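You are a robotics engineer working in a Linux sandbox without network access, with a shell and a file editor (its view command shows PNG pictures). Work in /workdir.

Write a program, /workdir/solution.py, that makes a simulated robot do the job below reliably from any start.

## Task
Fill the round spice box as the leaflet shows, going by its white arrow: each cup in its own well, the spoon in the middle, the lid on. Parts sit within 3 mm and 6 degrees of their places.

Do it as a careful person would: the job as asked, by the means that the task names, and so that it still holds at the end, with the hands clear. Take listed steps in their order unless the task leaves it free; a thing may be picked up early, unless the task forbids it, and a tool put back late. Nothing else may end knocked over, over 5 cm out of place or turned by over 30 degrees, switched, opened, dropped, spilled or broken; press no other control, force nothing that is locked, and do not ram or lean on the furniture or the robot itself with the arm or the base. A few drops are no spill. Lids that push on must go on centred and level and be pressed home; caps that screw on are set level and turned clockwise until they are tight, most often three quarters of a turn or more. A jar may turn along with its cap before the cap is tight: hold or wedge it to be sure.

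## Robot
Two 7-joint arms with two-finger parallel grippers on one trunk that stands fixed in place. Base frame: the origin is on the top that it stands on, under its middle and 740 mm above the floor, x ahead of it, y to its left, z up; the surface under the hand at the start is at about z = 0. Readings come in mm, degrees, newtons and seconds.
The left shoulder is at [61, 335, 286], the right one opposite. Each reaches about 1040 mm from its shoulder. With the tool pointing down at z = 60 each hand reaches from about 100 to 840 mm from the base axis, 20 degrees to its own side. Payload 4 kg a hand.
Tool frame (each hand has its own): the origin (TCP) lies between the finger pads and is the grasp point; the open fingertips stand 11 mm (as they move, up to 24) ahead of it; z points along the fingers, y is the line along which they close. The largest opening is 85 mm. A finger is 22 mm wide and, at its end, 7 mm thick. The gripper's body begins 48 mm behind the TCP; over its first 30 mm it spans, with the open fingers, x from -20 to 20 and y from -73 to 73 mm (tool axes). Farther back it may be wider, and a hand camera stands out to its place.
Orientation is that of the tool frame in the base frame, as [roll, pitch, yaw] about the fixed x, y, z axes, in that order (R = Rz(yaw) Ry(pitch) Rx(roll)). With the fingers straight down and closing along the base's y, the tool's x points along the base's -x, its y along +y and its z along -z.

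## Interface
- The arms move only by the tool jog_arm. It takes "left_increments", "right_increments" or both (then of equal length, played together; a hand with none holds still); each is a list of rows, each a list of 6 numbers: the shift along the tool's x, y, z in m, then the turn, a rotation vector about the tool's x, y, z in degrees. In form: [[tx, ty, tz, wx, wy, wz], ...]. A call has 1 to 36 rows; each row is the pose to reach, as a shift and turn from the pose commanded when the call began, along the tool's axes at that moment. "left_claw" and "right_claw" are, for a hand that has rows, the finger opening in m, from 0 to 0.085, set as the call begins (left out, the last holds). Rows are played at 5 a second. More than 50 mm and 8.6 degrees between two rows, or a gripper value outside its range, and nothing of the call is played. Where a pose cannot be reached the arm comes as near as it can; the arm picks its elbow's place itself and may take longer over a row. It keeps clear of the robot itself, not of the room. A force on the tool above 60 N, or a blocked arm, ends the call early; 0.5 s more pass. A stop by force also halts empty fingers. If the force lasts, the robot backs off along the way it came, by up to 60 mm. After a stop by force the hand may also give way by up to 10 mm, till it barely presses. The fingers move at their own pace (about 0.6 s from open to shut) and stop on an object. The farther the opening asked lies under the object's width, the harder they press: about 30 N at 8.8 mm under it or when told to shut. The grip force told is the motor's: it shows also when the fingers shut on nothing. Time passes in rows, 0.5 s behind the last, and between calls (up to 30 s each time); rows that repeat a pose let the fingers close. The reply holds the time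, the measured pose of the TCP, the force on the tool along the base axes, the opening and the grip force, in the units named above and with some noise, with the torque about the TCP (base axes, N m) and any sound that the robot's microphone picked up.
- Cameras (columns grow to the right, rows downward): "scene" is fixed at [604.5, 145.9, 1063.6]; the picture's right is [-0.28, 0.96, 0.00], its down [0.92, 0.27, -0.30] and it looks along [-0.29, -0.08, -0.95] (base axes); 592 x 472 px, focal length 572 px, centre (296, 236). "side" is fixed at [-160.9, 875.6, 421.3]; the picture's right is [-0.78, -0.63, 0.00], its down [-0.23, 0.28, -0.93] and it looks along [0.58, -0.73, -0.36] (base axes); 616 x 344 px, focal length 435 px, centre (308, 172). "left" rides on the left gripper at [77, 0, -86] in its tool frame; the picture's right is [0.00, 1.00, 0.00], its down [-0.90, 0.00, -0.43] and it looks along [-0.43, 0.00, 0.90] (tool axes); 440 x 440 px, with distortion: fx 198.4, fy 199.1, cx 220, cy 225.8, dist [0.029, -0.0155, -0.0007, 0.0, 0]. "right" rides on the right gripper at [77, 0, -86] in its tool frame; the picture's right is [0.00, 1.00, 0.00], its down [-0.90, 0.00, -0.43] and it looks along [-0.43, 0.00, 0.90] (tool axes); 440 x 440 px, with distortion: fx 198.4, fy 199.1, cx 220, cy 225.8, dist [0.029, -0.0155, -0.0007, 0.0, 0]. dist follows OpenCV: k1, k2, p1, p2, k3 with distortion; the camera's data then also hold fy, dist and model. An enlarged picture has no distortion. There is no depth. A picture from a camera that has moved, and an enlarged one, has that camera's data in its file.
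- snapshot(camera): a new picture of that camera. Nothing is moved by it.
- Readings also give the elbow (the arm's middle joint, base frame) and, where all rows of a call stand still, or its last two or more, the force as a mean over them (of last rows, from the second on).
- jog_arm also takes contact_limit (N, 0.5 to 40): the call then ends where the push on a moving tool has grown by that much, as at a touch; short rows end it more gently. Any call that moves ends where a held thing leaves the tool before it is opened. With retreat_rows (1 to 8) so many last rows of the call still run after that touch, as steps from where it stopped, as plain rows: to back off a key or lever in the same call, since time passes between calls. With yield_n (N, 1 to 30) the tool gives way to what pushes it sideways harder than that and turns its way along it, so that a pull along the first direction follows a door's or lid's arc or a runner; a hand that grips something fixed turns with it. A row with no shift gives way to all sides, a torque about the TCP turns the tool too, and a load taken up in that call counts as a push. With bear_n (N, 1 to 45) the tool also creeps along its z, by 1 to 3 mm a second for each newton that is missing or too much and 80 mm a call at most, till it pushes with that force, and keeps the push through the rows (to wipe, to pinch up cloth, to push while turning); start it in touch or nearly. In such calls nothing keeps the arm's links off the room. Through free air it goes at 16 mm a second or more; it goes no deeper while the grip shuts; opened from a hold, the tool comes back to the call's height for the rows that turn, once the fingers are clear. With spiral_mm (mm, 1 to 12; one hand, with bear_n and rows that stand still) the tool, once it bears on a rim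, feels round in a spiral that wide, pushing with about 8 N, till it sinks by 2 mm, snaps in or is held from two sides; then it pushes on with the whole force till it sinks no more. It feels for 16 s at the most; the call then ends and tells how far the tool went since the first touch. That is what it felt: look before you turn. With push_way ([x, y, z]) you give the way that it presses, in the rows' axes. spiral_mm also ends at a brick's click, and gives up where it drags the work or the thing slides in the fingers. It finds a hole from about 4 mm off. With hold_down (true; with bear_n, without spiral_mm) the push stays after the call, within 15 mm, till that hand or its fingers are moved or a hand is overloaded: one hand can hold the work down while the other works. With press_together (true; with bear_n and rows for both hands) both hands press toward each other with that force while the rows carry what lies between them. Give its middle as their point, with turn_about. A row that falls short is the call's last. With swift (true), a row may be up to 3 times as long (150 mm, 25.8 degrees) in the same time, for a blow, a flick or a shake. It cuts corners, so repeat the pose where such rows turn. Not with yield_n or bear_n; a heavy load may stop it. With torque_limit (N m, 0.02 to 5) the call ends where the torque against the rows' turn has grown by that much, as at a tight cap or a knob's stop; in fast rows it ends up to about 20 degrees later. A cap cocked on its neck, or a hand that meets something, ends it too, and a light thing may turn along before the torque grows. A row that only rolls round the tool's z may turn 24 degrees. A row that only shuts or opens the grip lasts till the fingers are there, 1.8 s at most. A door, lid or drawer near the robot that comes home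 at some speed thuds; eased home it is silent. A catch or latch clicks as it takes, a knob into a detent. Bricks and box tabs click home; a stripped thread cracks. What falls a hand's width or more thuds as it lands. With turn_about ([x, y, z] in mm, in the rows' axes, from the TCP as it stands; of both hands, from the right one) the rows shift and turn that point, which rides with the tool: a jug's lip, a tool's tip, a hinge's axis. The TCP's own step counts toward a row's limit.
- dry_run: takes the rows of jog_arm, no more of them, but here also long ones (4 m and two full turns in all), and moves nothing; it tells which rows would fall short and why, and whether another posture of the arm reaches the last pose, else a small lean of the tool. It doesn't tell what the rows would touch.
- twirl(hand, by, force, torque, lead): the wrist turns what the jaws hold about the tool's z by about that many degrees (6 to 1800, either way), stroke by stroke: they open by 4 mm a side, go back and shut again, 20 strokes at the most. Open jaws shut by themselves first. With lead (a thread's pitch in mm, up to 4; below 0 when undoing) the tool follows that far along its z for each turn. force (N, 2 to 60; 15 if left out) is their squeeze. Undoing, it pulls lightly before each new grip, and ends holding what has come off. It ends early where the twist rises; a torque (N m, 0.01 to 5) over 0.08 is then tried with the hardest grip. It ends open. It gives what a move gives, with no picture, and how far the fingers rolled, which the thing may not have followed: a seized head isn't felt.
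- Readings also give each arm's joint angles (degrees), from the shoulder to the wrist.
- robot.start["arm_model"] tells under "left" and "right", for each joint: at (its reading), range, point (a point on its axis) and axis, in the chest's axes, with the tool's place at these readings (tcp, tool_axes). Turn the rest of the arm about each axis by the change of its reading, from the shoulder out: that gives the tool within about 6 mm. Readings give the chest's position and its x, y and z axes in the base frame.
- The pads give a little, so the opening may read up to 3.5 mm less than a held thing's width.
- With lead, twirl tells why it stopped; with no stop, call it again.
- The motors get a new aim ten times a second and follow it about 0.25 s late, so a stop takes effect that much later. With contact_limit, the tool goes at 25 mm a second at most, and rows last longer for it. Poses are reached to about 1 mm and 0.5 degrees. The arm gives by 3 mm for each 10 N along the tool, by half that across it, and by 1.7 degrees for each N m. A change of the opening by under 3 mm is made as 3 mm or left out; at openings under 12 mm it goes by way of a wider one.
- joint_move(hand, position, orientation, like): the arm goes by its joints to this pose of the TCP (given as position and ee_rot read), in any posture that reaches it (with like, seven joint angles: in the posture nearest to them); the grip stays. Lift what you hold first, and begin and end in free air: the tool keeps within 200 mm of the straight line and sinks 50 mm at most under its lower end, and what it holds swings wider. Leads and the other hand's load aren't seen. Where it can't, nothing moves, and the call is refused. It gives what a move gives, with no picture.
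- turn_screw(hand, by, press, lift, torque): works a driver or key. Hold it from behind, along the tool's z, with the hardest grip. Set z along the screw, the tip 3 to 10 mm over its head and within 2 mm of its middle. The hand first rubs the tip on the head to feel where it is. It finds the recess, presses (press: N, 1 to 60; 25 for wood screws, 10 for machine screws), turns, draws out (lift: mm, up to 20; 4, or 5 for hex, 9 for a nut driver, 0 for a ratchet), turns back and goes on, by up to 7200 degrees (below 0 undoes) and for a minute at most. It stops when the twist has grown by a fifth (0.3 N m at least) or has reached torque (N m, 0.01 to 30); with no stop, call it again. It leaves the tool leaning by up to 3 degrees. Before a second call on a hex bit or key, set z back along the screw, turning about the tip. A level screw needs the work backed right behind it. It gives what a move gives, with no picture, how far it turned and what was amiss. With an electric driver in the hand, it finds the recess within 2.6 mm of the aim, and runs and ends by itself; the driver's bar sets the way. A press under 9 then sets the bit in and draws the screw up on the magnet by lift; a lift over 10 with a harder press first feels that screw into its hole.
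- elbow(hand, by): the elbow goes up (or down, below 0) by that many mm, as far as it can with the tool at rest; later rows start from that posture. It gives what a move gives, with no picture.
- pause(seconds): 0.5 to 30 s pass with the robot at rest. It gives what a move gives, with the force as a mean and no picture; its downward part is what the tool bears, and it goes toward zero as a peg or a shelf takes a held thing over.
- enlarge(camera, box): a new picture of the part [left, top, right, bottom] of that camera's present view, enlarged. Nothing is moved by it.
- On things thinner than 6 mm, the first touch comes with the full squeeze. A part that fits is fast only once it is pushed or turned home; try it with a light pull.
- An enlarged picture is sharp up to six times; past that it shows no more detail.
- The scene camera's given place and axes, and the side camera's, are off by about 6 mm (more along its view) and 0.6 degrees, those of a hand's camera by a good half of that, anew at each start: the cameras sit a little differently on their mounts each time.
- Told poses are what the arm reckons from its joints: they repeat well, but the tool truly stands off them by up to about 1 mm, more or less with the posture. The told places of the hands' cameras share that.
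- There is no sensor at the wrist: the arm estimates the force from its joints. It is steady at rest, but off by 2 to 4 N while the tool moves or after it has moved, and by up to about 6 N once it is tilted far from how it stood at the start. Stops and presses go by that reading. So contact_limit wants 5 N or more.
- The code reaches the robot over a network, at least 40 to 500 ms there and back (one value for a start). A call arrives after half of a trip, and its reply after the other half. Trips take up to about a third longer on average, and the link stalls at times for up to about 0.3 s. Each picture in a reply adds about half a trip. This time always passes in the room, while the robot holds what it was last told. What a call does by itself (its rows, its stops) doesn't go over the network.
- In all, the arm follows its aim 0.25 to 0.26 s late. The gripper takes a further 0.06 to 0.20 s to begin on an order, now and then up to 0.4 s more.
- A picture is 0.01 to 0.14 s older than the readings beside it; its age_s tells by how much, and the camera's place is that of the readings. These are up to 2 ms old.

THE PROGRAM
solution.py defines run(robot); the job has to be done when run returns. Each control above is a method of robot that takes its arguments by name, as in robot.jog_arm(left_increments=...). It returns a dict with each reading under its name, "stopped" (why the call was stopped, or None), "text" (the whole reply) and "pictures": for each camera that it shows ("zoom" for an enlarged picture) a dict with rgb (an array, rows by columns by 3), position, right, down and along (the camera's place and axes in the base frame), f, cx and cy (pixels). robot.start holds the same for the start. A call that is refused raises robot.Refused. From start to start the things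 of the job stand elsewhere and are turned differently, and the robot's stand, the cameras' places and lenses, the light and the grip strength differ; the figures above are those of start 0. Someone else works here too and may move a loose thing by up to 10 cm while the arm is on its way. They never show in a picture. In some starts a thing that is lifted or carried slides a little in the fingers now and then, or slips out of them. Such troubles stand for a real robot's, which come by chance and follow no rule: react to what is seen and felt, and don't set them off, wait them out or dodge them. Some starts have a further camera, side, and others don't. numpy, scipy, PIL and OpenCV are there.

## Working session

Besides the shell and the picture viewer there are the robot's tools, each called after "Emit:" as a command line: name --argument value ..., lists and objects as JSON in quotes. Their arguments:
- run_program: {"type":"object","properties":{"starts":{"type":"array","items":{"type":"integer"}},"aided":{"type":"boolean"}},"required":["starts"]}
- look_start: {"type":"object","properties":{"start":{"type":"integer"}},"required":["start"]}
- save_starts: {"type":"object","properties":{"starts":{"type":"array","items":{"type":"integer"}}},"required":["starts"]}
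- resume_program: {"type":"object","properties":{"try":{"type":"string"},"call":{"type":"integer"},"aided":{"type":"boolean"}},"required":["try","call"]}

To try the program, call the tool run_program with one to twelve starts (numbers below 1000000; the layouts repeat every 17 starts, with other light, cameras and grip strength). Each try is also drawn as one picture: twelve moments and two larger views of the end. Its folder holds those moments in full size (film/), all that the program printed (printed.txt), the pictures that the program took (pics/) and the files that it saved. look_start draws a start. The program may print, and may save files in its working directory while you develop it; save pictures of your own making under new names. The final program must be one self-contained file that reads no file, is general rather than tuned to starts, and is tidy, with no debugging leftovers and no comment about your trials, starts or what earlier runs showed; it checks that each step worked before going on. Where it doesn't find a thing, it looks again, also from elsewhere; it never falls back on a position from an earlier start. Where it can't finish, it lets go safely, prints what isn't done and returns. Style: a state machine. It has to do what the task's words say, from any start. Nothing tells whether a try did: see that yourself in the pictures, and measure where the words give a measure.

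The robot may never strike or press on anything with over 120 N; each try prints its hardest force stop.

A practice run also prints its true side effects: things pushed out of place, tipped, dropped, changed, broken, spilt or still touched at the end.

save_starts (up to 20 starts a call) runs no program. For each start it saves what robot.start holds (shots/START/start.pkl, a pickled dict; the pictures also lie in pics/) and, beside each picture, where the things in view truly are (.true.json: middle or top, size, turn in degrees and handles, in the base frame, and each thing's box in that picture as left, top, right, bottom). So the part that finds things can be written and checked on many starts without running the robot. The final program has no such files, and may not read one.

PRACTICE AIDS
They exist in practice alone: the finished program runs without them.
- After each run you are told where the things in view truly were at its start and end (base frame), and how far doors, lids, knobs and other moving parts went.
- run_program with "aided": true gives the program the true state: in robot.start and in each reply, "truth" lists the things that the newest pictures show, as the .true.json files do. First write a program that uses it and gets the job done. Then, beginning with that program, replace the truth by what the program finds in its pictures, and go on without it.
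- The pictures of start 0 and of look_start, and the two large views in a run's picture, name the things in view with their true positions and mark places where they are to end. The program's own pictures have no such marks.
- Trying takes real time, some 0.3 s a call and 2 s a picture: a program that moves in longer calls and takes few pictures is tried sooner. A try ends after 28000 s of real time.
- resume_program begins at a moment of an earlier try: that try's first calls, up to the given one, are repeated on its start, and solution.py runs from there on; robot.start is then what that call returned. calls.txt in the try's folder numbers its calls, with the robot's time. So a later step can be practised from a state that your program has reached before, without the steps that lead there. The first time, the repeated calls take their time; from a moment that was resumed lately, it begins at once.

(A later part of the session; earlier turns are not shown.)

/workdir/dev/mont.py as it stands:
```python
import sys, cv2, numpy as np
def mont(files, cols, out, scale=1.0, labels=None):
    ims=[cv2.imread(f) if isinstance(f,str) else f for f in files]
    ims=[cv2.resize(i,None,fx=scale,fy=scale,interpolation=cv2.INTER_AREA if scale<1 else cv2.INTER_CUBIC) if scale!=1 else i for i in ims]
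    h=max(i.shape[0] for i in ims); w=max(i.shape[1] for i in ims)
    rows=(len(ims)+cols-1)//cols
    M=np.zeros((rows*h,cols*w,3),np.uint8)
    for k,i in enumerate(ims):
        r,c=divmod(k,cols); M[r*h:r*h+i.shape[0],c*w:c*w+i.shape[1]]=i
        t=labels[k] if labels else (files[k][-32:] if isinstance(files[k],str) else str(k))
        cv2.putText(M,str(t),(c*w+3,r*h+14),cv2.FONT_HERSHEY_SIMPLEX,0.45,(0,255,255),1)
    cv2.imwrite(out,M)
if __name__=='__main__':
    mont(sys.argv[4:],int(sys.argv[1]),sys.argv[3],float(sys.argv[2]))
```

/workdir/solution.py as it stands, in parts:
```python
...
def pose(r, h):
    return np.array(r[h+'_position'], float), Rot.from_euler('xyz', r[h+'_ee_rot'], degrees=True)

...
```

Emit:
run_program --starts '[13]' --aided true

```text
start 13: the program ran to its end; ended at 24 s after 36 calls; force stops 0; side effects: none; picture: runs/004_start13/film.png
truly, at the start (base frame, mm): spice box middle [318.0, -2.0, 10.0], turned -89.0 degrees; turmeric cup middle [256.0, 190.0, 20.0], turned -90.0 degrees; clove cup middle [420.0, 354.0, 20.0], turned -90.0 degrees; rose petal cup middle [256.0, 354.0, 20.0], turned -90.0 degrees; cardamom cup middle [338.0, 354.0, 20.0], turned -90.0 degrees; chilli cup middle [395.0, 287.0, 20.0], turned 105.0 degrees; rock sugar cup middle [269.0, 282.0, 20.0], turned 148.0 degrees; cinnamon cup middle [338.0, 190.0, 20.0], turned -90.0 degrees; dried peel cup middle [420.0, 190.0, 20.0], turned -90.0 degrees; spice spoon middle [338.0, 272.0, 18.0], turned -90.0 degrees; clear lid middle [319.0, -257.0, 31.0], turned -90.0 degrees; spice box leaflet middle [570.0, 2.0, 133.0], turned -90.0 degrees; napkin middle [265.0, 493.0, 20.0], its own corners [[274.0, 507.0, 1.0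], [168.0, 437.0, 3.0], [165.0, 533.0, 8.0], [269.0, 468.0, 54.0]], 19% lying open; cup tray middle [338.0, 272.0, 7.0], turned -90.0 degrees
truly, at the end (base frame, mm): spice box middle [318.0, -2.0, 10.0], turned -89.0 degrees; turmeric cup middle [256.0, 190.0, 20.0], turned -90.0 degrees; clove cup middle [420.0, 354.0, 20.0], turned -90.0 degrees; rose petal cup middle [256.0, 354.0, 20.0], turned -90.0 degrees; cardamom cup middle [338.0, 354.0, 20.0], turned -90.0 degrees; chilli cup middle [395.0, 287.0, 20.0], turned 105.0 degrees; rock sugar cup middle [269.0, 282.0, 20.0], turned 148.0 degrees; cinnamon cup middle [338.0, 190.0, 20.0], turned -90.0 degrees; dried peel cup middle [420.0, 190.0, 20.0], turned -90.0 degrees; spice spoon middle [338.0, 272.0, 18.0], turned -90.0 degrees; clear lid middle [319.0, -257.0, 31.0], turned -90.0 degrees; napkin middle [265.0, 493.0, 20.0], its own corners [[274.0, 507.0, 1.0], [168.0, 437.0, 3.0], [165.0, 533.0, 8.0], [269.0, 468.0, 54.0]], 19% lying open; cup tray middle [338.0, 272.0, 7.0], turned -90.0 degrees; spice box leaflet middle [570.0, 2.0, 133.0], turned -90.0 degrees
ne
{'stopped': None, 'text': 'left hand would fall short: row 1, 2, 3 (row 1: joint 4 at its end (1 is at the shoulder); short by 180.0 mm and 0.0 degrees; no clear posture reaches the last pose from here)', 'left hand would fall short': 'row 1, 2, 3 (row 1: joint 4 at its end (1 is at the shoulder); short by 180.0 mm and 0.0 degrees; no clear posture reaches the last pose from here)', 'truth': [{'name': 'spice box', 'centre': [318.0, -2.0, 10.0], 'size': [228.0, 228.0, 20.0], 'yaw': -89.0, 'tilt': 0, 'foot_top_z': [0.0, 20.0]}, {'name': 'turmeric cup', 'centre': [256.0, 190.0, 20.0], 'size': [48.0, 48.0, 32.0], 'yaw': -90.0, 'tilt': 0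, 'foot_top_z': [4.0, 36.0]}, {'name': 'clove cup', 'centre': [420.0, 354.0, 20.0], 'size': [48.0, 48.0, 32.0], 'yaw': -90.0, 'tilt': 0, 'foot_top_z': [4.0, 36.0]}, {'name': 'rose petal cup', 'centre': [256.0, 354.0, 20.0], 'size': [48.0, 48.0, 32.0], 'yaw': -90.0, 'tilt': 0, 'foot_top_z': [4.0, 36.0]}, {'name': 'cardamom cup', 'centre': [338.0, 354.0, 20.0], 'size': [48.0, 48.0, 32.0], 'yaw': -90.0, 'tilt': 0, 'foot_top_z': [4.0, 36.0]}, {'name': 'chilli cup', 'centre': [395.0, 287.0, 20.0], 'size': [48.0, 48.0, 32.0], 'yaw': 105.0, 'tilt': 0, 'foot_top_z': [4.0, 36.0]}, {'name': 'rock sugar cup', 'centre': [269.0, 282.0, 20.0], 'size': [48.0, 48.0, 32.0], 'yaw': 148.0, 'tilt': 0, 'foot_top_z': [4.0, 36.0]}, {'name': 'cinnamon cup', 'centre': [338.0, 190.0, 20.0], 'size': [48.0, 48.0, 32.0], 'yaw': -90.0, 'tilt': 0, 'foot_top_z': [4.0, 36.0]}, {'name': 'dried peel cup', 'centre': [420.0, 190.0, 20.0], 'size': [48.0, 48.0, 32.0], 'yaw': -90.0, 'tilt': 0, 'foot_top_z': [4.0, 36.0]}, {'name': 'spice spoon', 'centre': [338.0, 272.0, 18.0], 'size': [80.0, 24.0, 13.0], 'yaw': -90.0, 'tilt': 0, 'foot_top_z': [11.0, 24.0]}, {'name': 'clear lid', 'centre': [319.0, -257.0, 31.0], 'size': [225.0, 225.0, 61.0], 'yaw': -90.0, 'tilt': 0, 'foot_top_z': [0.0, 61.0]}, {'name': 'napkin', 'centre': [265.0, 493.0, 20.0], 'corners': [[157.0, 524.0, 6.0], [168.0, 437.0, 3.0], [350.0, 446.0, 2.0], [340.0, 524.0, 44.0]], 'top_z': 69.0, 'own_corners': [[274.0, 507.0, 1.0], [168.0, 437.0, 3.0], [165.0, 533.0, 8.0], [269.0, 468.0, 54.0]], 'lies_open': 0.19}, {'name': 'cup tray', 'centre': [338.0, 272.0, 7.0], 'size': [250.0, 250.0, 14.0], 'yaw': -90.0, 'tilt': 0, 'foot_top_z': [0.0, 14.0]}, {'name': 'spice box leaflet', 'centre': [570.0, 2.0, 133.0], 'size': [420.0, 193.0, 265.0], 'yaw': -90.0, 'tilt':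 0, 'foot_top_z': [0.0, 265.0]}], 'pictures': {}}
```

Emit:
save_starts --starts '[17,18,19,20,21,22,23,24,25,26,27,28,29,30,31,32,33,40,57,74]'

```text
shots/17: start.pkl, pics/000_scene.true.json, pics/000_right.true.json, pics/000_left.true.json, pics/000_side.true.json
shots/18: start.pkl, pics/000_scene.true.json, pics/000_right.true.json, pics/000_left.true.json, pics/000_side.true.json
shots/19: start.pkl, pics/000_scene.true.json, pics/000_right.true.json, pics/000_left.true.json, pics/000_side.true.json
shots/20: start.pkl, pics/000_scene.true.json, pics/000_right.true.json, pics/000_left.true.json, pics/000_side.true.json
shots/21: start.pkl, pics/000_scene.true.json, pics/000_right.true.json, pics/000_left.true.json, pics/000_side.true.json
shots/22: start.pkl, pics/000_scene.true.json, pics/000_right.true.json, pics/000_left.true.json, pics/000_side.true.json
shots/23: start.pkl, pics/000_scene.true.json, pics/000_right.true.json, pics/000_left.true.json, pics/000_side.true.json
shots/24: start.pkl, pics/000_scene.true.json, pics/000_right.true.json, pics/000_left.true.json, pics/000_side.true.json
shots/25: start.pkl, pics/000_scene.true.json, pics/000_right.true.json, pics/000_left.true.json, pics/000_side.true.json
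shots/26: start.pkl, pics/000_scene.true.json, pics/000_right.true.json, pics/000_left.true.json, pics/000_side.true.json
shots/27: start.pkl, pics/000_scene.true.json, pics/000_right.true.json, pics/000_left.true.json, pics/000_side.true.json
shots/28: start.pkl, pics/000_scene.true.json, pics/000_right.true.json, pics/000_left.true.json, pics/000_side.true.json
shots/29: start.pkl, pics/000_scene.true.json, pics/000_right.true.json, pics/000_left.true.json, pics/000_side.true.json
shots/30: start.pkl, pics/000_scene.true.json, pics/000_right.true.json, pics/000_left.true.json, pics/000_side.true.json
shots/31: start.pkl, pics/000_scene.true.json, pics/000_right.true.json, pics/000_left.true.json, pics/000_side.true.json
shots/32: start.pkl, pics/000_scene.true.json, pics/000_right.true.json, pics/000_left.true.json, pics/000_side.true.json
shots/33: start.pkl, pics/000_scene.true.json, pics/000_right.true.json, pics/000_left.true.json, pics/000_side.true.json
shots/40: start.pkl, pics/000_scene.true.json, pics/000_right.true.json, pics/000_left.true.json, pics/000_side.true.json
shots/57: start.pkl, pics/000_scene.true.json, pics/000_right.true.json, pics/000_left.true.json, pics/000_side.true.json
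shots/74: start.pkl, pics/000_scene.true.json, pics/000_right.true.json, pics/000_left.true.json, pics/000_side.true.json
```

```bash
cd /workdir; cut -c1-260 runs/004_start13/printed.txt | head -40; ls runs/004_start13/pics/*.png | wc -l; F=($(ls runs/004_start13/pics/*zoom.png)); python3 dev/mont.py 2 1.5 dev/m1.png ${F[@]:0:4};  python3 dev/mont.py 3 1.2 dev/m2.png ${F[@]:4:9}; python3 dev/mont.py 3 1.3 dev/m3.png ${F[@]:13:6}
python3 - <<'E'
import json,pickle
for s in [0,17,6,23,40,57,74,2,19]:
    t=json.load(open(f'shots/{s}/pics/000_scene.true.json'))['things']
    d=pickle.load(open(f'shots/{s}/start.pkl','rb'))
    print('==',s,d['left_position'],d['right_position'],d['pictures']['scene']['position'],d['pictures']['scene']['f'],d['pictures']['scene']['rgb'].shape, d['pictures']['left']['f'],d['pictures']['left']['rgb'].shape,list(d['pictures']))
    print('; '.join(f"{x['name'].replace(' cup','')} {[int(v) for v in x['centre']]} {x.get('yaw')}" for x in t))
E
```

```text
right [299.5, -400.1, 328.8] [179.9, 0.1, 179.9] None
scene [244, 53, 369, 178] {'position': array([ -87.9,   -7. , 1041.8]), 'right': array([ 0.1947, -0.9809,  0.    ]), 'down': array([-0.8869, -0.1761, -0.427 ]), 'along': array([ 0.4188,  0.0831, -0.9042]), 'f': 2113.7, 'cx': 256.4, 'cy': 691.0, 'age_s': 0.067,
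scene [347, 68, 474, 196] {'position': array([ -87.9,   -7. , 1041.8]), 'right': array([ 0.1947, -0.9809,  0.    ]), 'down': array([-0.8869, -0.1761, -0.427 ]), 'along': array([ 0.4188,  0.0831, -0.9042]), 'f': 2064.1, 'cx': -126.2, 'cy': 619.5, 'age_s': 0.043
scene [242, 106, 360, 224] {'position': array([ -87.9,   -7. , 1041.8]), 'right': array([ 0.1947, -0.9809,  0.    ]), 'down': array([-0.8869, -0.1761, -0.427 ]), 'along': array([ 0.4188,  0.0831, -0.9042]), 'f': 2239.0, 'cx': 276.0, 'cy': 520.0, 'age_s': 0.086
scene [324, 115, 453, 245] {'position': array([ -87.9,   -7. , 1041.8]), 'right': array([ 0.1947, -0.9809,  0.    ]), 'down': array([-0.8869, -0.1761, -0.427 ]), 'along': array([ 0.4188,  0.0831, -0.9042]), 'f': 2032.4, 'cx': -39.8, 'cy': 439.3, 'age_s': 0.073
scene [267, 210, 399, 342] {'position': array([ -87.9,   -7. , 1041.8]), 'right': array([ 0.1947, -0.9809,  0.    ]), 'down': array([-0.8869, -0.1761, -0.427 ]), 'along': array([ 0.4188,  0.0831, -0.9042]), 'f': 2001.6, 'cx': 163.7, 'cy': 93.0, 'age_s': 0.059,
side [296, 154, 416, 275] {'position': array([105.8, 945.5, 354. ]), 'right': array([-0.9466, -0.3224,  0.    ]), 'down': array([-0.0802,  0.2354, -0.9686]), 'along': array([ 0.3123, -0.9169, -0.2487]), 'f': 1343.5, 'cx': 171.5, 'cy': 51.2, 'age_s': 0.09, 'rgb
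scene [398, 227, 535, 364] {'position': array([ -87.9,   -7. , 1041.8]), 'right': array([ 0.1947, -0.9809,  0.    ]), 'down': array([-0.8869, -0.1761, -0.427 ]), 'along': array([ 0.4188,  0.0831, -0.9042]), 'f': 1928.5, 'cx': -291.4, 'cy': 31.0, 'age_s': 0.078
side [329, 127, 427, 225] {'position': array([105.8, 945.5, 354. ]), 'right': array([-0.9466, -0.3224,  0.    ]), 'down': array([-0.0802,  0.2354, -0.9686]), 'along': array([ 0.3123, -0.9169, -0.2487]), 'f': 1658.8, 'cx': 62.3, 'cy': 158.0, 'age_s': 0.099, 'rg
scene [171, 211, 231, 270] {'position': array([ -87.9,   -7. , 1041.8]), 'right': array([ 0.1947, -0.9809,  0.    ]), 'down': array([-0.8869, -0.1761, -0.427 ]), 'along': array([ 0.4188,  0.0831, -0.9042]), 'f': 4478.1, 'cx': 1056.0, 'cy': 200.0, 'age_s': 0.08
side [269, 225, 343, 299] {'position': array([105.8, 945.5, 354. ]), 'right': array([-0.9466, -0.3224,  0.    ]), 'down': array([-0.0802,  0.2354, -0.9686]), 'along': array([ 0.3123, -0.9169, -0.2487]), 'f': 2196.8, 'cx': 317.3, 'cy': -246.4, 'age_s': 0.052, '
scene [177, 190, 225, 239] {'position': array([ -87.9,   -7. , 1041.8]), 'right': array([ 0.1947, -0.9809,  0.    ]), 'down': array([-0.8869, -0.1761, -0.427 ]), 'along': array([ 0.4188,  0.0831, -0.9042]), 'f': 5392.0, 'cx': 1211.1, 'cy': 443.1, 'age_s': 0.04
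side [240, 229, 301, 290] {'position': array([105.8, 945.5, 354. ]), 'right': array([-0.9466, -0.3224,  0.    ]), 'down': array([-0.0802,  0.2354, -0.9686]), 'along': array([ 0.3123, -0.9169, -0.2487]), 'f': 2665.0, 'cx': 519.5, 'cy': -321.4, 'age_s': 0.081, '
refused [415, 83, 626, 294] 626 is not a number from 0 to 616
left [338.0, 272.8, 147.9] [179.7, 0.0, -179.9] None
left [166, 153, 270, 257] {'position': array([260.9, 272.6, 234.2]), 'right': array([-0.0034,  1.    ,  0.0028]), 'down': array([0.903 , 0.0019, 0.4296]), 'along': array([ 0.4296,  0.004 , -0.903 ]), 'f': 841.0, 'cx': 228.3, 'cy': 307.0, 'age_s': 0.039, 'rgb':
left [312.9, 271.6, 139.6] [-179.9, 12.0, -179.9] None
left [166, 152, 273, 259] {'position': array([219.9, 272.1, 207.9]), 'right': array([-2.7e-03,  1.0e+00, -5.0e-04]), 'down': array([0.7936, 0.0024, 0.6084]), 'along': array([ 0.6084,  0.0013, -0.7936]), 'f': 817.7, 'cx': 222.0, 'cy': 302.6, 'age_s': 0.03, 'rgb
left [301.1, 400.0, 300.1] [-179.9, 0.3, 179.9] None
right [319.6, -256.8, 160.6] [-179.8, -0.1, 180.0] None
right [123, 108, 316, 301] {'position': array([ 243.5, -256.2,  245.7]), 'right': array([-1.7e-03,  1.0e+00, -2.0e-04]), 'down': array([0.9027, 0.0016, 0.4303]), 'along': array([ 4.303e-01,  6.000e-04, -9.027e-01]), 'f': 455.2, 'cx': 220.9, 'cy': 267.6, 'age_s
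right [293.6, -256.6, 151.8] [179.9, 12.1, -179.7] None
right [119, 107, 317, 305] {'position': array([ 201.5, -256.9,  218.8]), 'right': array([-0.007 ,  1.    ,  0.0011]), 'down': array([0.7922, 0.0049, 0.6102]), 'along': array([ 0.6102,  0.0053, -0.7922]), 'f': 443.9, 'cx': 224.4, 'cy': 263.1, 'age_s': 0.03, 'rg
right [300.0, -250.2, 300.1] [179.7, 0.2, 179.9] None
right [317.8, -3.0, 137.9] [-179.7, -0.1, 179.8] None
right [124, 108, 318, 302] {'position': array([242.2,  -2.4, 223.2]), 'right': array([ 0.0013,  1.    , -0.0031]), 'down': array([9.037e-01, 2.000e-04, 4.283e-01]), 'along': array([ 0.4283, -0.0033, -0.9037]), 'f': 452.8, 'cx': 217.7, 'cy': 266.2, 'age_s': 0.0
right [234.5, -2.4, 110.3] [180.0, 40.0, -179.9] None
right [123, 108, 315, 300] {'position': array([121.8,  -2. , 126.5]), 'right': array([-4.5e-03,  1.0e+00, -8.0e-04]), 'down': array([0.4153, 0.0025, 0.9096]), 'along': array([ 0.9096,  0.0039, -0.4153]), 'f': 457.7, 'cx': 222.1, 'cy': 269.0, 'age_s': 0.051, 'r
right [296.6, -237.9, 292.3] [179.9, 2.2, -179.2] stopped in row 8 (right hand): the arm was blocked (upper arm on something outside); the commanded pose is now the measured one
{'stopped': None, 'text': 'left hand would fall short: row 1, 2, 3 (row 1: joint 4 at its end (1 is at the shoulder); short by 180.0 mm and 0.0 degrees; no clear posture reaches the last pose from here)', 'left hand would fall short': 'row 1, 2, 3 (row 1: join
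28
== 0 [425.2, 522.1, 329.6] [376.4, -3.6, 346.7] [ 604.5  145.9 1063.6] 572.4 (472, 592, 3) 198.4 (440, 440, 3) ['scene', 'right', 'left', 'side']
spice box [373, 42, 10] -86.0; turmeric [195, 197, 16] 13.0; clove [485, 387, 20] 96.0; rose petal [142, 451, 16] 94.0; cardamom [388, 404, 20] -90.0; chilli [470, 322, 20] -90.0; rock sugar [306, 360, 20] -74.0; cinnamon [388, 240, 20] -90.0; dried peel [478, 256, 20] -104.0; spice spoon [388, 322, 18] -90.0; clear lid [388, -218, 31] -90.0; napkin [315, 543, 20] None; spice box leaflet [631, 76, 133] -89.0; cup tray [388, 322, 7] -90.0
== 17 [401.5, 413.0, 309.6] [376.0, -23.7, 302.2] [ 514.5  -44.6 1063.3] 436.3 (472, 592, 3) 198.4 (440, 440, 3) ['scene', 'right', 'left', 'side']
spice box [373, 42, 10] -86.0; turmeric [195, 197, 16] 13.0; clove [485, 387, 20] 96.0; rose petal [142, 451, 16] 94.0; cardamom [388, 404, 20] -90.0; chilli [470, 322, 20] -90.0; rock sugar [306, 360, 20] -74.0; cinnamon [388, 240, 20] -90.0; dried peel [478, 256, 20] -104.0; spice spoon [388, 322, 18] -90.0; clear lid [388, -218, 31] -90.0; cup tray [388, 322, 7] -90.0; napkin [315, 543, 20] None; spice box leaflet [631, 77, 133] -89.0
== 6 [425.9, 172.6, 322.8] [474.1, -266.5, 324.2] [ -18.5 -140.7 1072.1] 526.4 (472, 592, 3) 198.4 (440, 440, 3) ['scene', 'right', 'left', 'side']
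spice box [374, -144, 10] -49.0; turmeric [-16, -101, 16] 115.0; clove [188, 194, 20] -45.0; rose petal [-106, 14, 16] -35.0; cardamom [130, 136, 20] -45.0; chilli [247, 148, 20] -28.0; rock sugar [130, 20, 20] -45.0; cinnamon [246, 20, 20] -45.0; dried peel [304, 78, 20] -45.0; spice spoon [188, 78, 18] -45.0; clear lid [570, -304, 31] -45.0; spice box leaflet [543, 51, 133] -45.0; cup tray [188, 78, 7] -45.0
== 23 [438.7, 138.3, 347.3] [504.0, -201.6, 256.6] [  87.8 -278.7 1082.7] 581.0 (472, 592, 3) 198.4 (440, 440, 3) ['scene', 'right', 'left', 'side']
spice box [374, -144, 10] -49.0; turmeric [-16, -101, 16] 115.0; clove [188, 194, 20] -45.0; rose petal [-106, 14, 16] -35.0; cardamom [130, 136, 20] -45.0; chilli [247, 148, 20] -28.0; rock sugar [130, 20, 20] -45.0; cinnamon [246, 20, 20] -45.0; dried peel [304, 78, 20] -45.0; spice spoon [188, 78, 18] -45.0; clear lid [570, -304, 31] -45.0; spice box leaflet [543, 51, 133] -45.0; cup tray [188, 78, 7] -45.0
== 40 [428.4, 166.7, 302.5] [481.3, -252.8, 251.2] [ 280.2 -362.1 1459.9] 648.4 (472, 592, 3) 198.4 (440, 440, 3) ['scene', 'right', 'left', 'side']
spice box [374, -144, 10] -49.0; turmeric [-16, -101, 16] 115.0; clove [188, 194, 20] -45.0; rose petal [-106, 14, 16] -35.0; cardamom [130, 136, 20] -45.0; chilli [247, 148, 20] -28.0; rock sugar [130, 20, 20] -45.0; cinnamon [246, 20, 20] -45.0; dried peel [304, 78, 20] -45.0; spice spoon [188, 78, 18] -45.0; clear lid [570, -304, 31] -45.0; spice box leaflet [543, 51, 133] -45.0; cup tray [188, 78, 7] -45.0
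== 57 [437.2, 144.3, 260.5] [465.3, -282.3, 274.1] [ 408.   111.5 1455.5] 648.4 (472, 592, 3) 198.4 (440, 440, 3) ['scene', 'right', 'left', 'side']
spice box [374, -144, 10] -49.0; turmeric [-16, -101, 16] 115.0; clove [188, 194, 20] -45.0; rose petal [-106, 14, 16] -35.0; cardamom [130, 136, 20] -45.0; chilli [247, 148, 20] -28.0; rock sugar [130, 20, 20] -45.0; cinnamon [246, 20, 20] -45.0; dried peel [304, 78, 20] -45.0; spice spoon [188, 78, 18] -45.0; clear lid [570, -304, 31] -45.0; spice box leaflet [543, 51, 133] -45.0; cup tray [188, 78, 7] -45.0
== 74 [420.3, 187.4, 349.3] [490.6, -234.0, 315.6] [ -18.1 -276.4 1058.8] 542.6 (472, 592, 3) 198.4 (440, 440, 3) ['scene', 'right', 'left', 'side']
spice box [374, -144, 10] -49.0; turmeric [-16, -101, 16] 115.0; clove [188, 194, 20] -45.0; rose petal [-106, 14, 16] -35.0; cardamom [130, 136, 20] -45.0; chilli [247, 148, 20] -28.0; rock sugar [130, 20, 20] -45.0; cinnamon [246, 20, 20] -45.0; dried peel [304, 78, 20] -45.0; spice spoon [188, 78, 18] -45.0; clear lid [570, -304, 31] -45.0; spice box leaflet [543, 51, 133] -45.0; cup tray [188, 78, 7] -45.0
== 2 [457.6, 292.3, 327.5] [448.6, -99.5, 257.7] [   7.6  -50.2 1048.8] 603.6 (472, 592, 3) 198.4 (440, 440, 3) ['scene', 'right', 'left', 'side']
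spice box [348, -49, 10] -96.0; turmeric [116, 227, 16] 167.0; clove [470, 304, 20] -90.0; rose petal [196, 335, 16] -81.0; cardamom [399, 319, 20] 128.0; chilli [470, 222, 20] -90.0; rock sugar [306, 222, 20] -90.0; cinnamon [388, 140, 20] -90.0; dried peel [459, 149, 20] 2.0; spice spoon [388, 222, 18] -90.0; clear lid [378, -313, 31] -95.0; spice box leaflet [625, -66, 133] -89.0; cup tray [388, 222, 7] -90.0; napkin [315, 443, 20] None
== 19 [486.2, 366.9, 323.1] [535.9, -87.2, 291.7] [ 182.1  -37.3 1087.3] 560.0 (472, 592, 3) 198.4 (440, 440, 3) ['scene', 'right', 'left', 'side']
spice box [348, -49, 10] -96.0; turmeric [116, 227, 16] 167.0; clove [470, 304, 20] -90.0; rose petal [196, 335, 16] -81.0; cardamom [399, 319, 20] 128.0; chilli [470, 222, 20] -90.0; rock sugar [306, 222, 20] -90.0; cinnamon [388, 140, 20] -90.0; dried peel [459, 149, 20] 2.0; spice spoon [388, 222, 18] -90.0; clear lid [378, -313, 31] -95.0; spice box leaflet [625, -67, 133] -89.0; napkin [315, 443, 20] None; cup tray [388, 222, 7] -90.0
```

View /workdir/dev/m1.png

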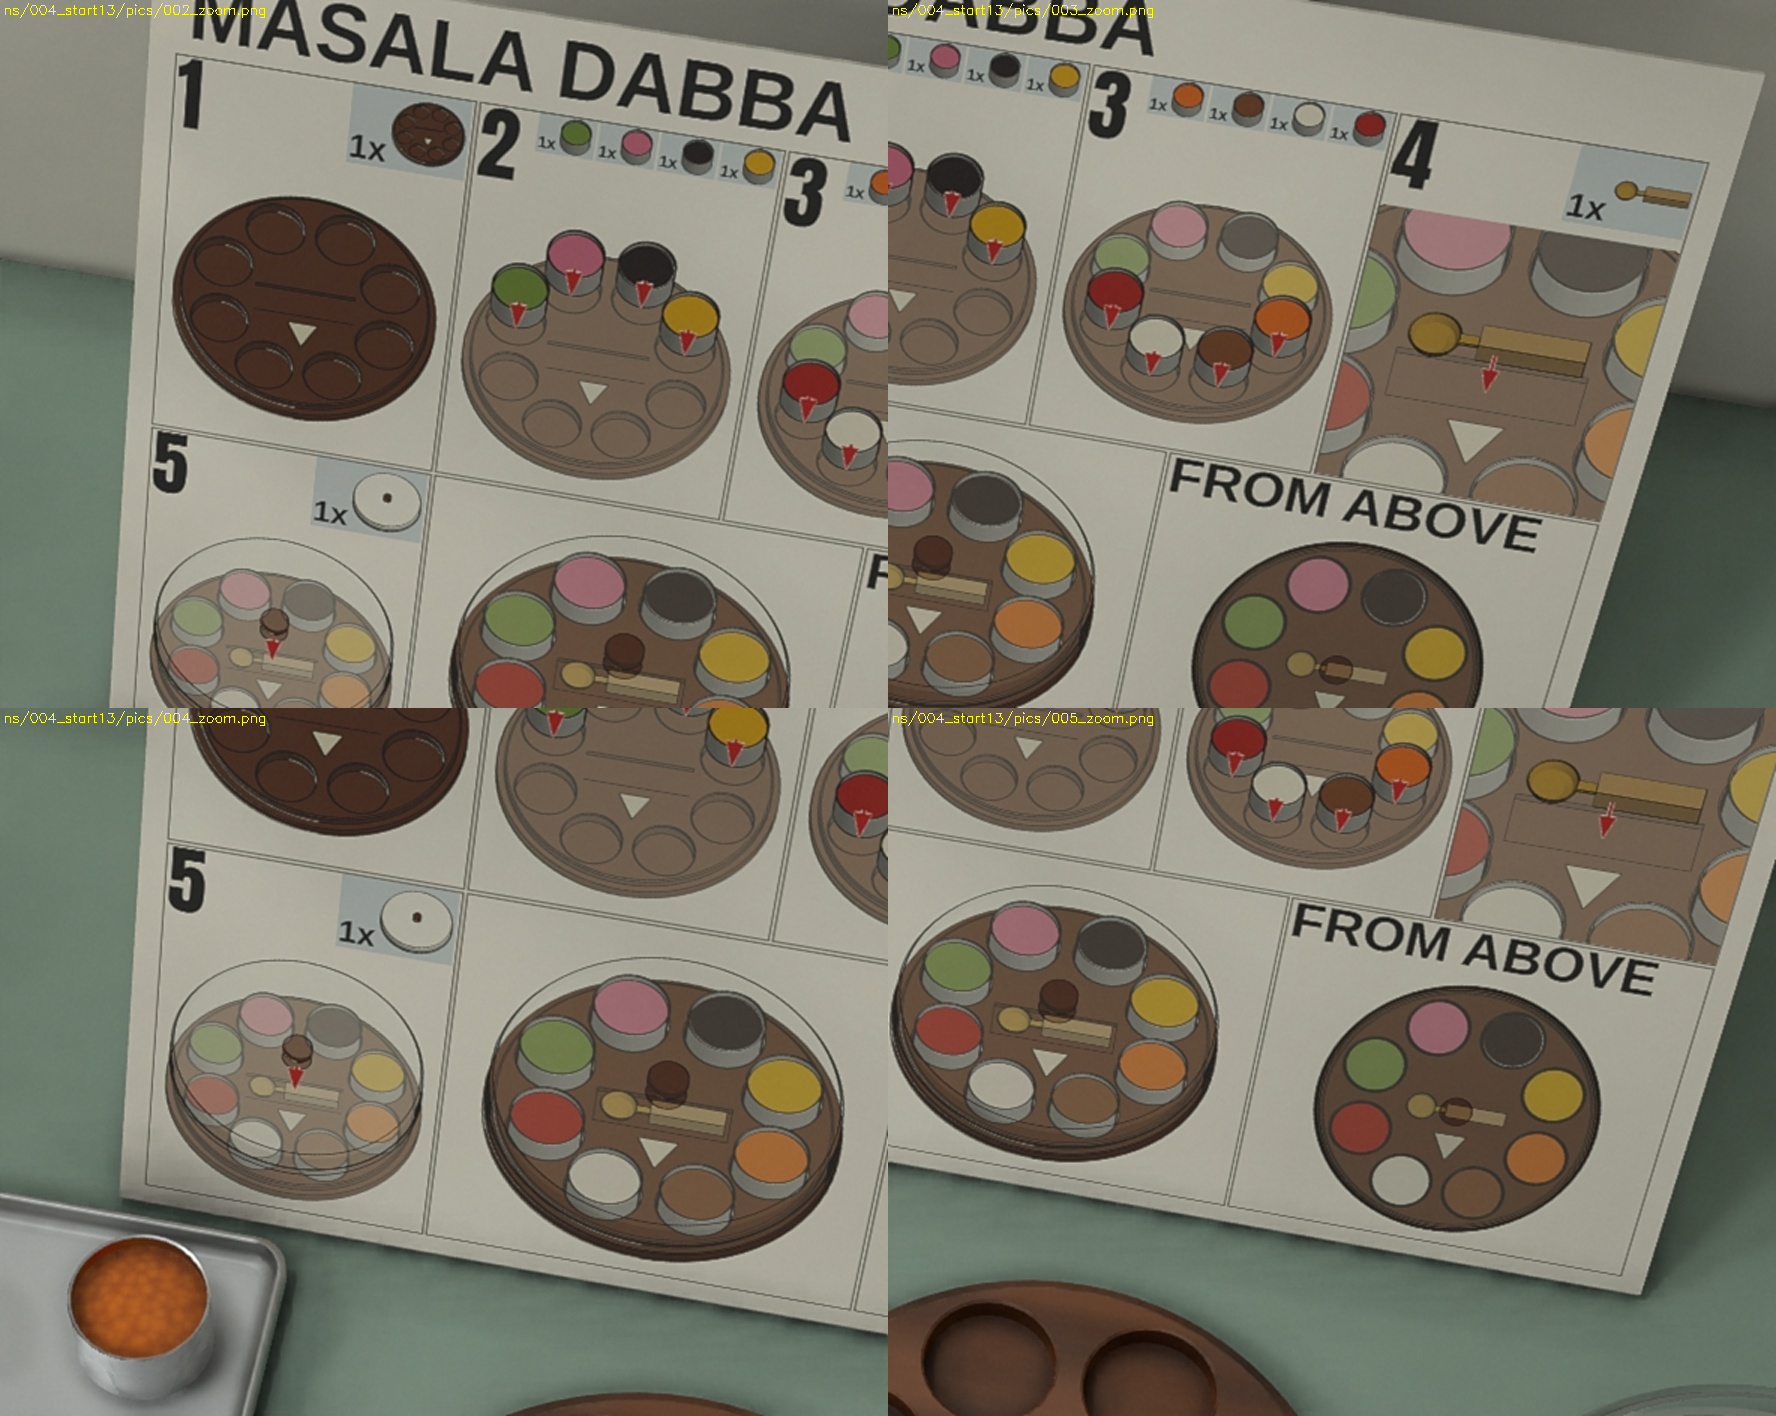

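View /workdir/dev/m2.png

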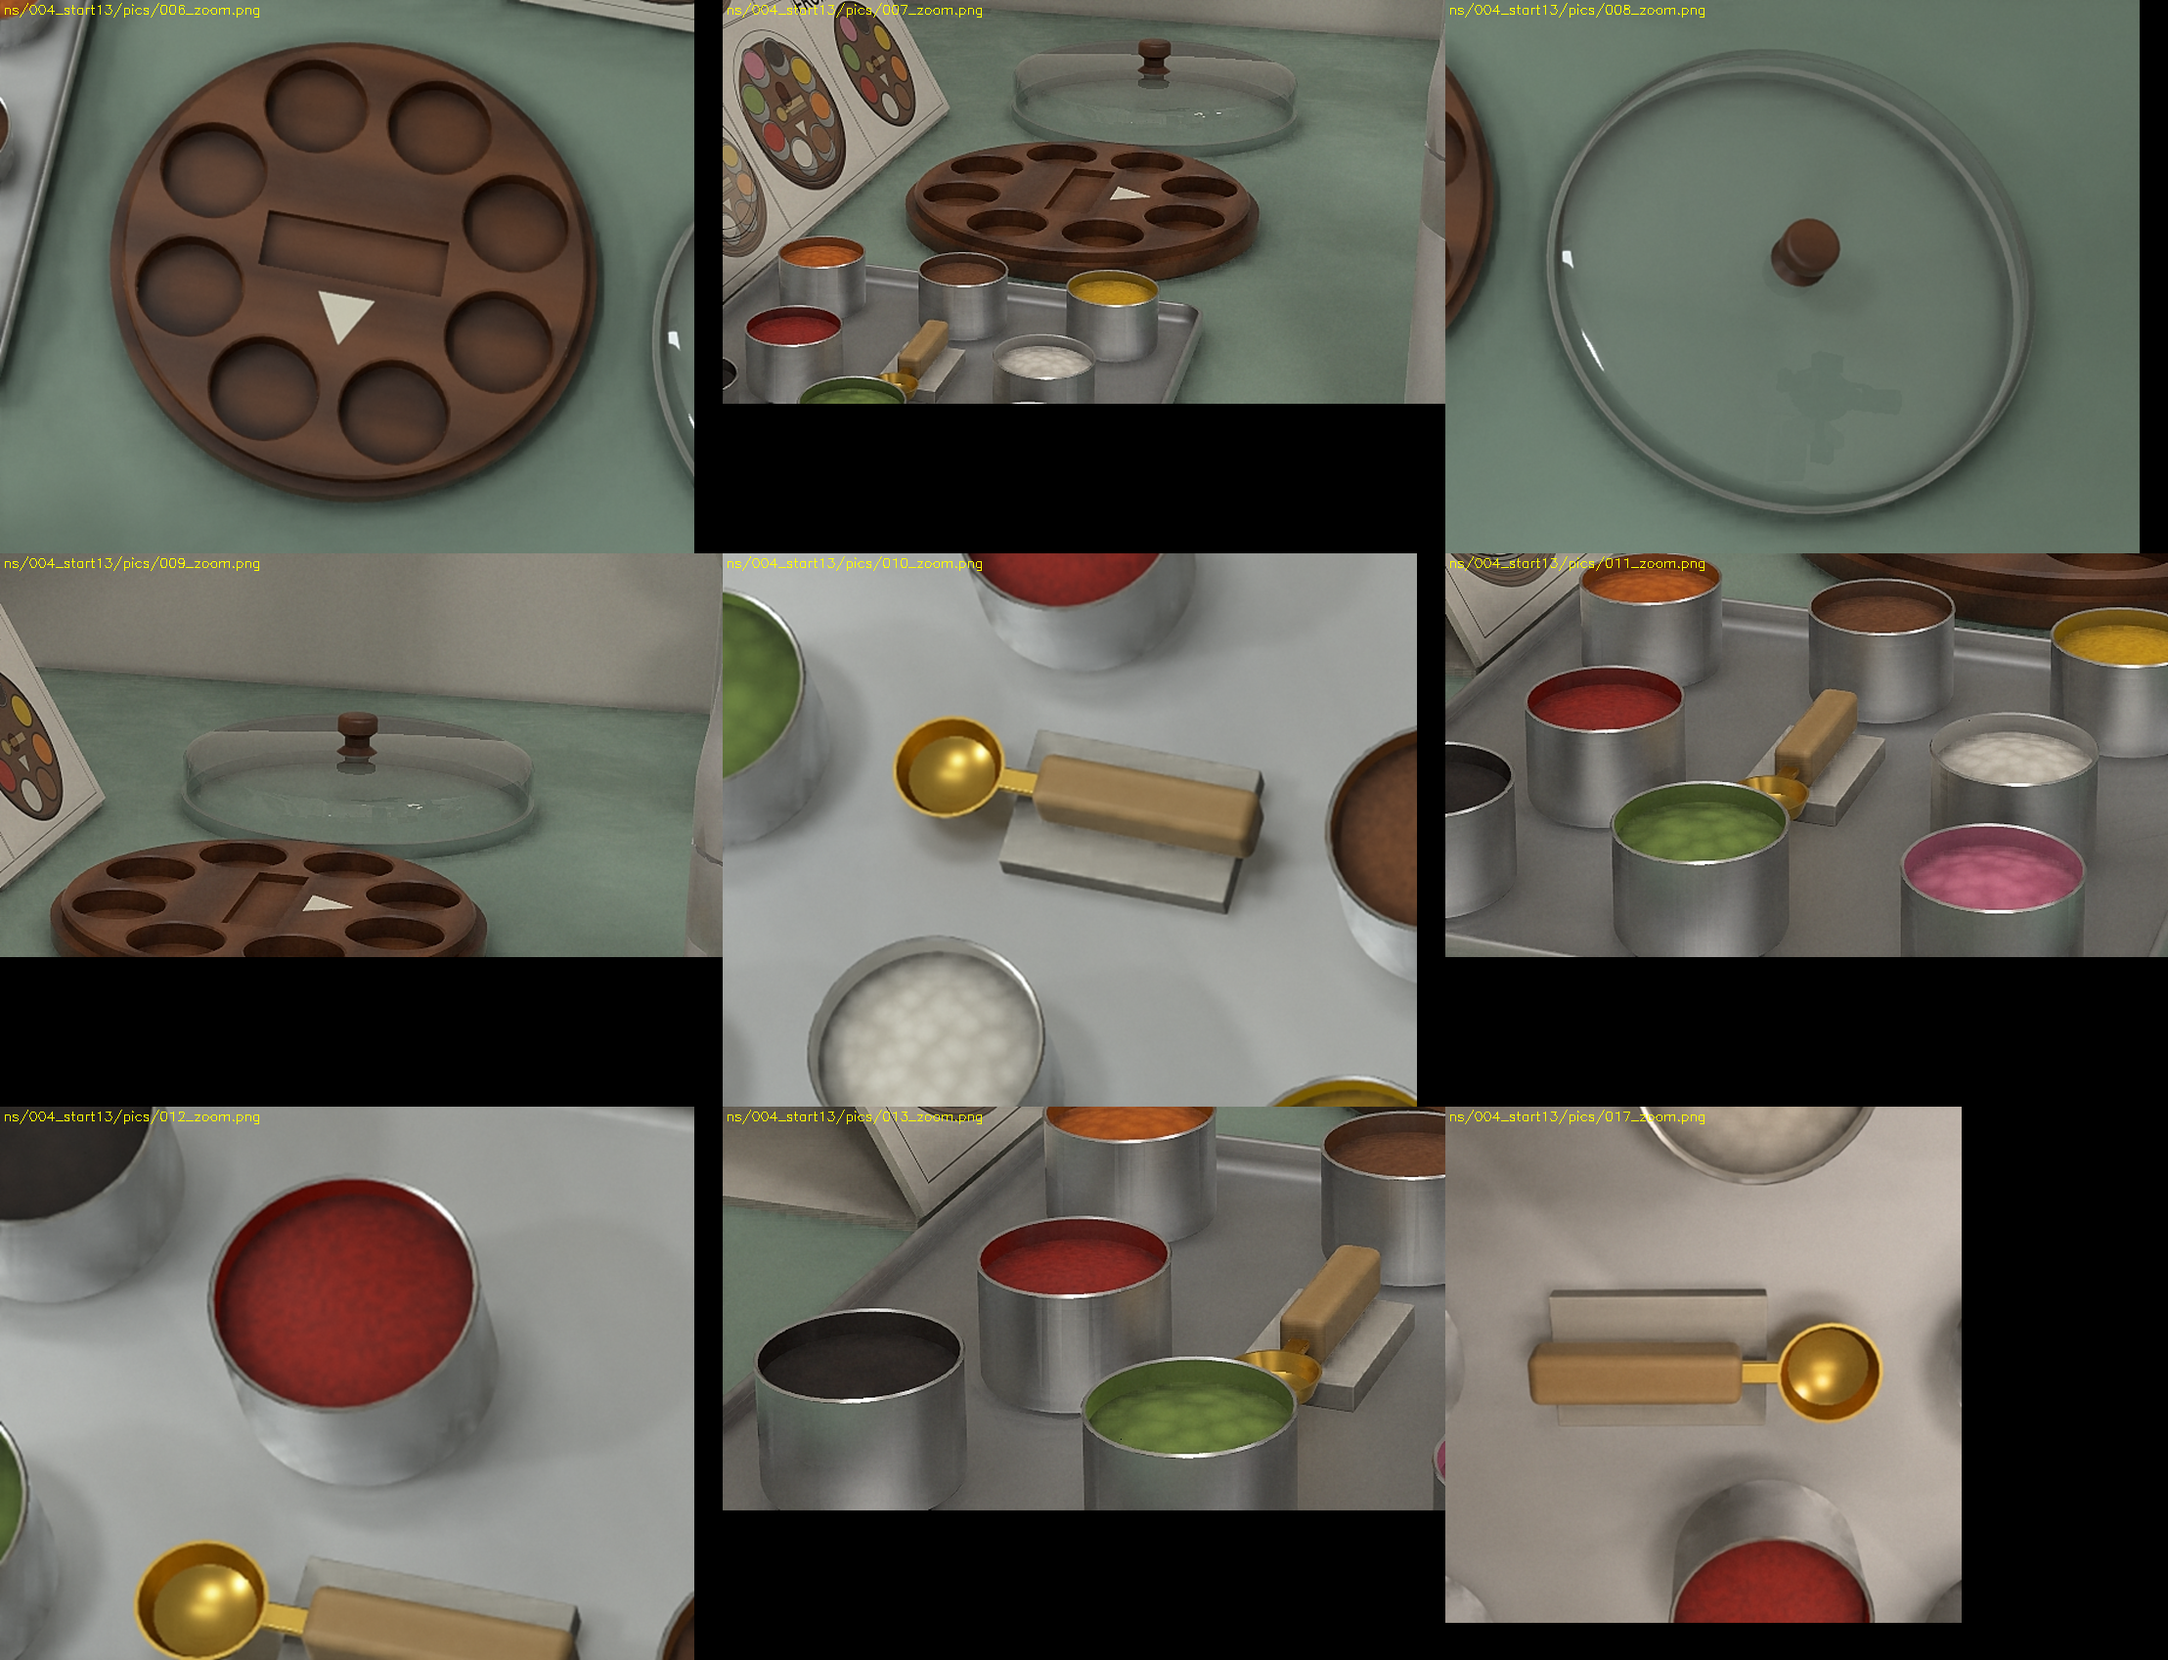

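View /workdir/dev/m3.png

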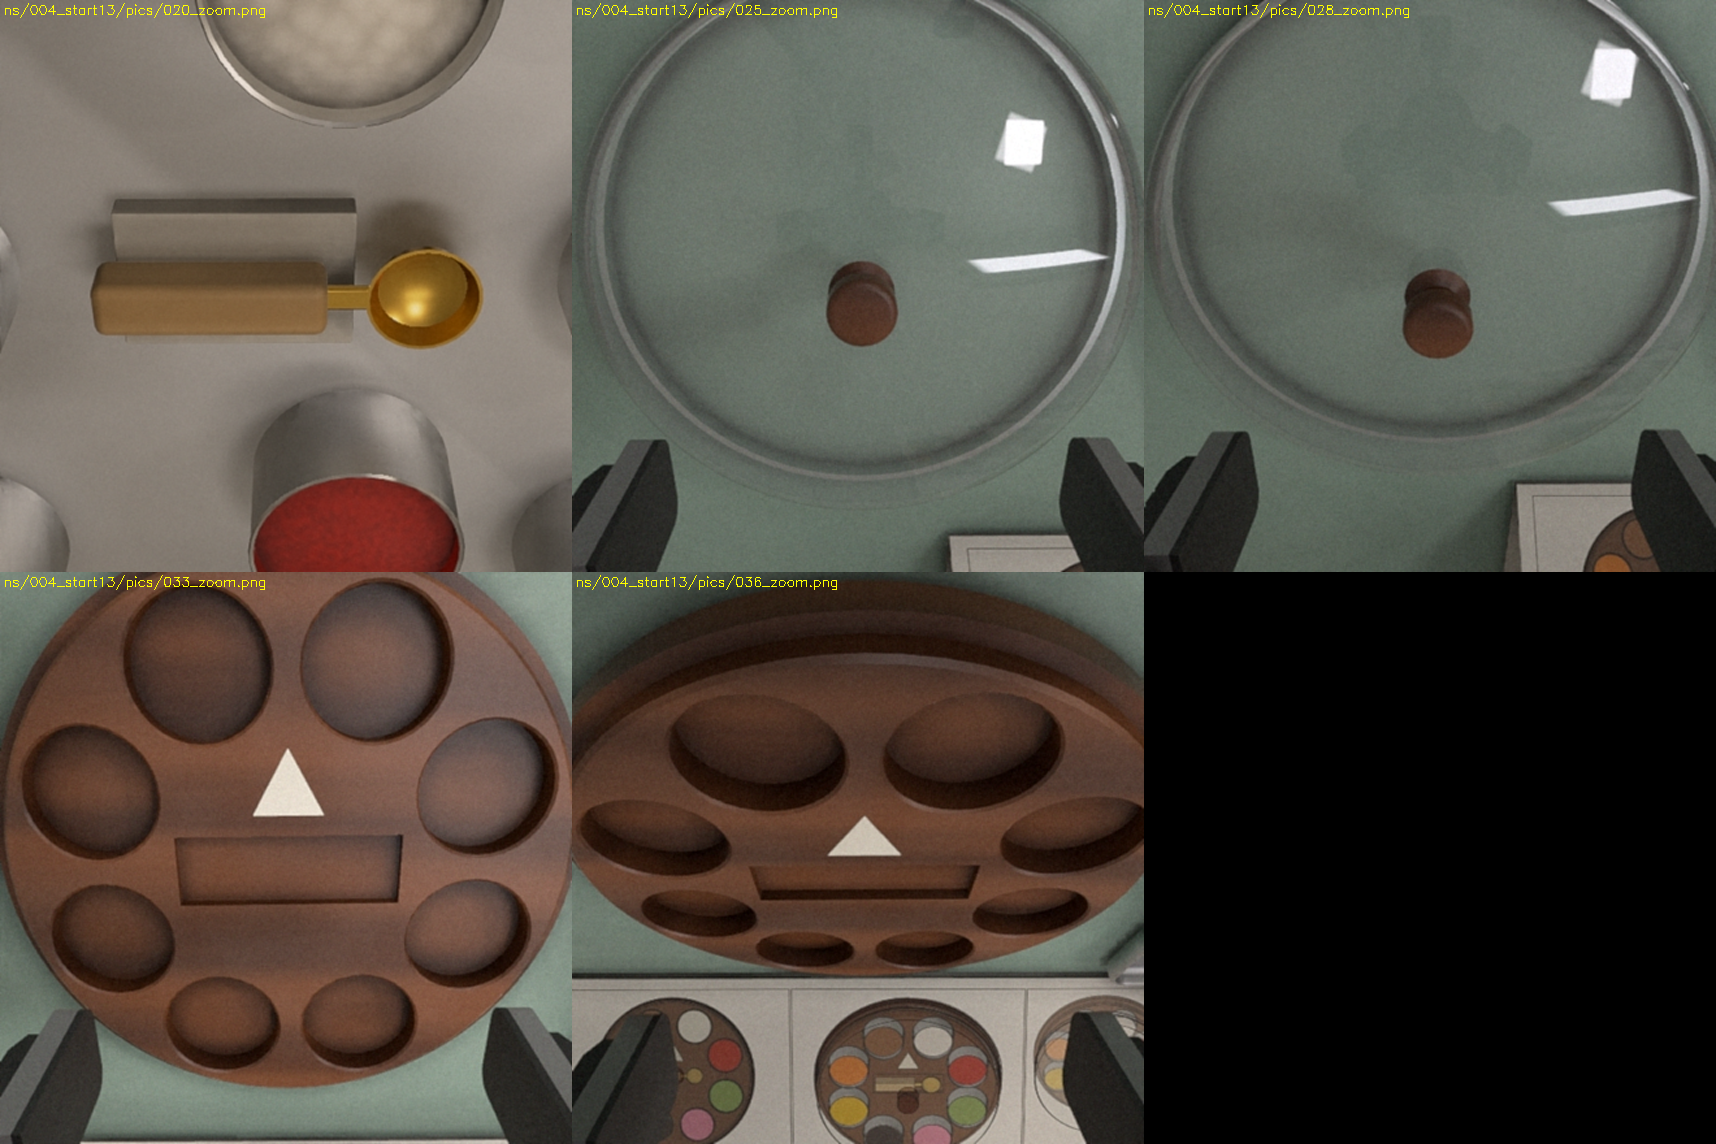

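View /workdir/runs/004_start13/film.png

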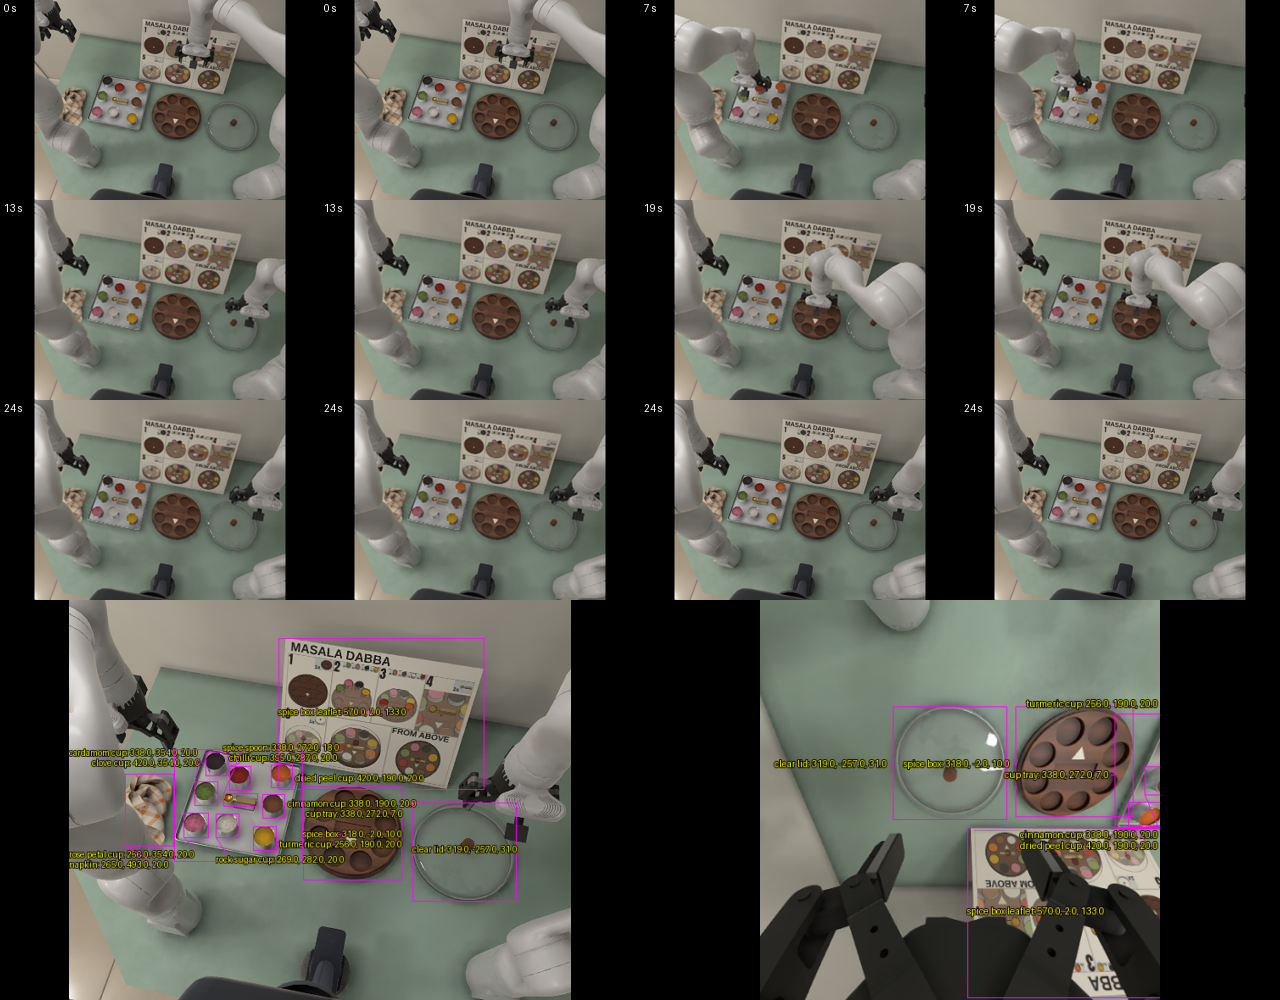

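```bash
cd /workdir; python3 dev/mont.py 3 1 dev/m1.png shots/{6,23,40,57,74,13,10,14,9}/pics/000_side.png; ls runs/004_start13/film
```

```text
00_0s.png
01_0s.png
02_7s.png
03_7s.png
04_13s.png
05_13s.png
06_19s.png
07_19s.png
08_24s.png
09_24s.png
10_24s.png
11_24s.png
```

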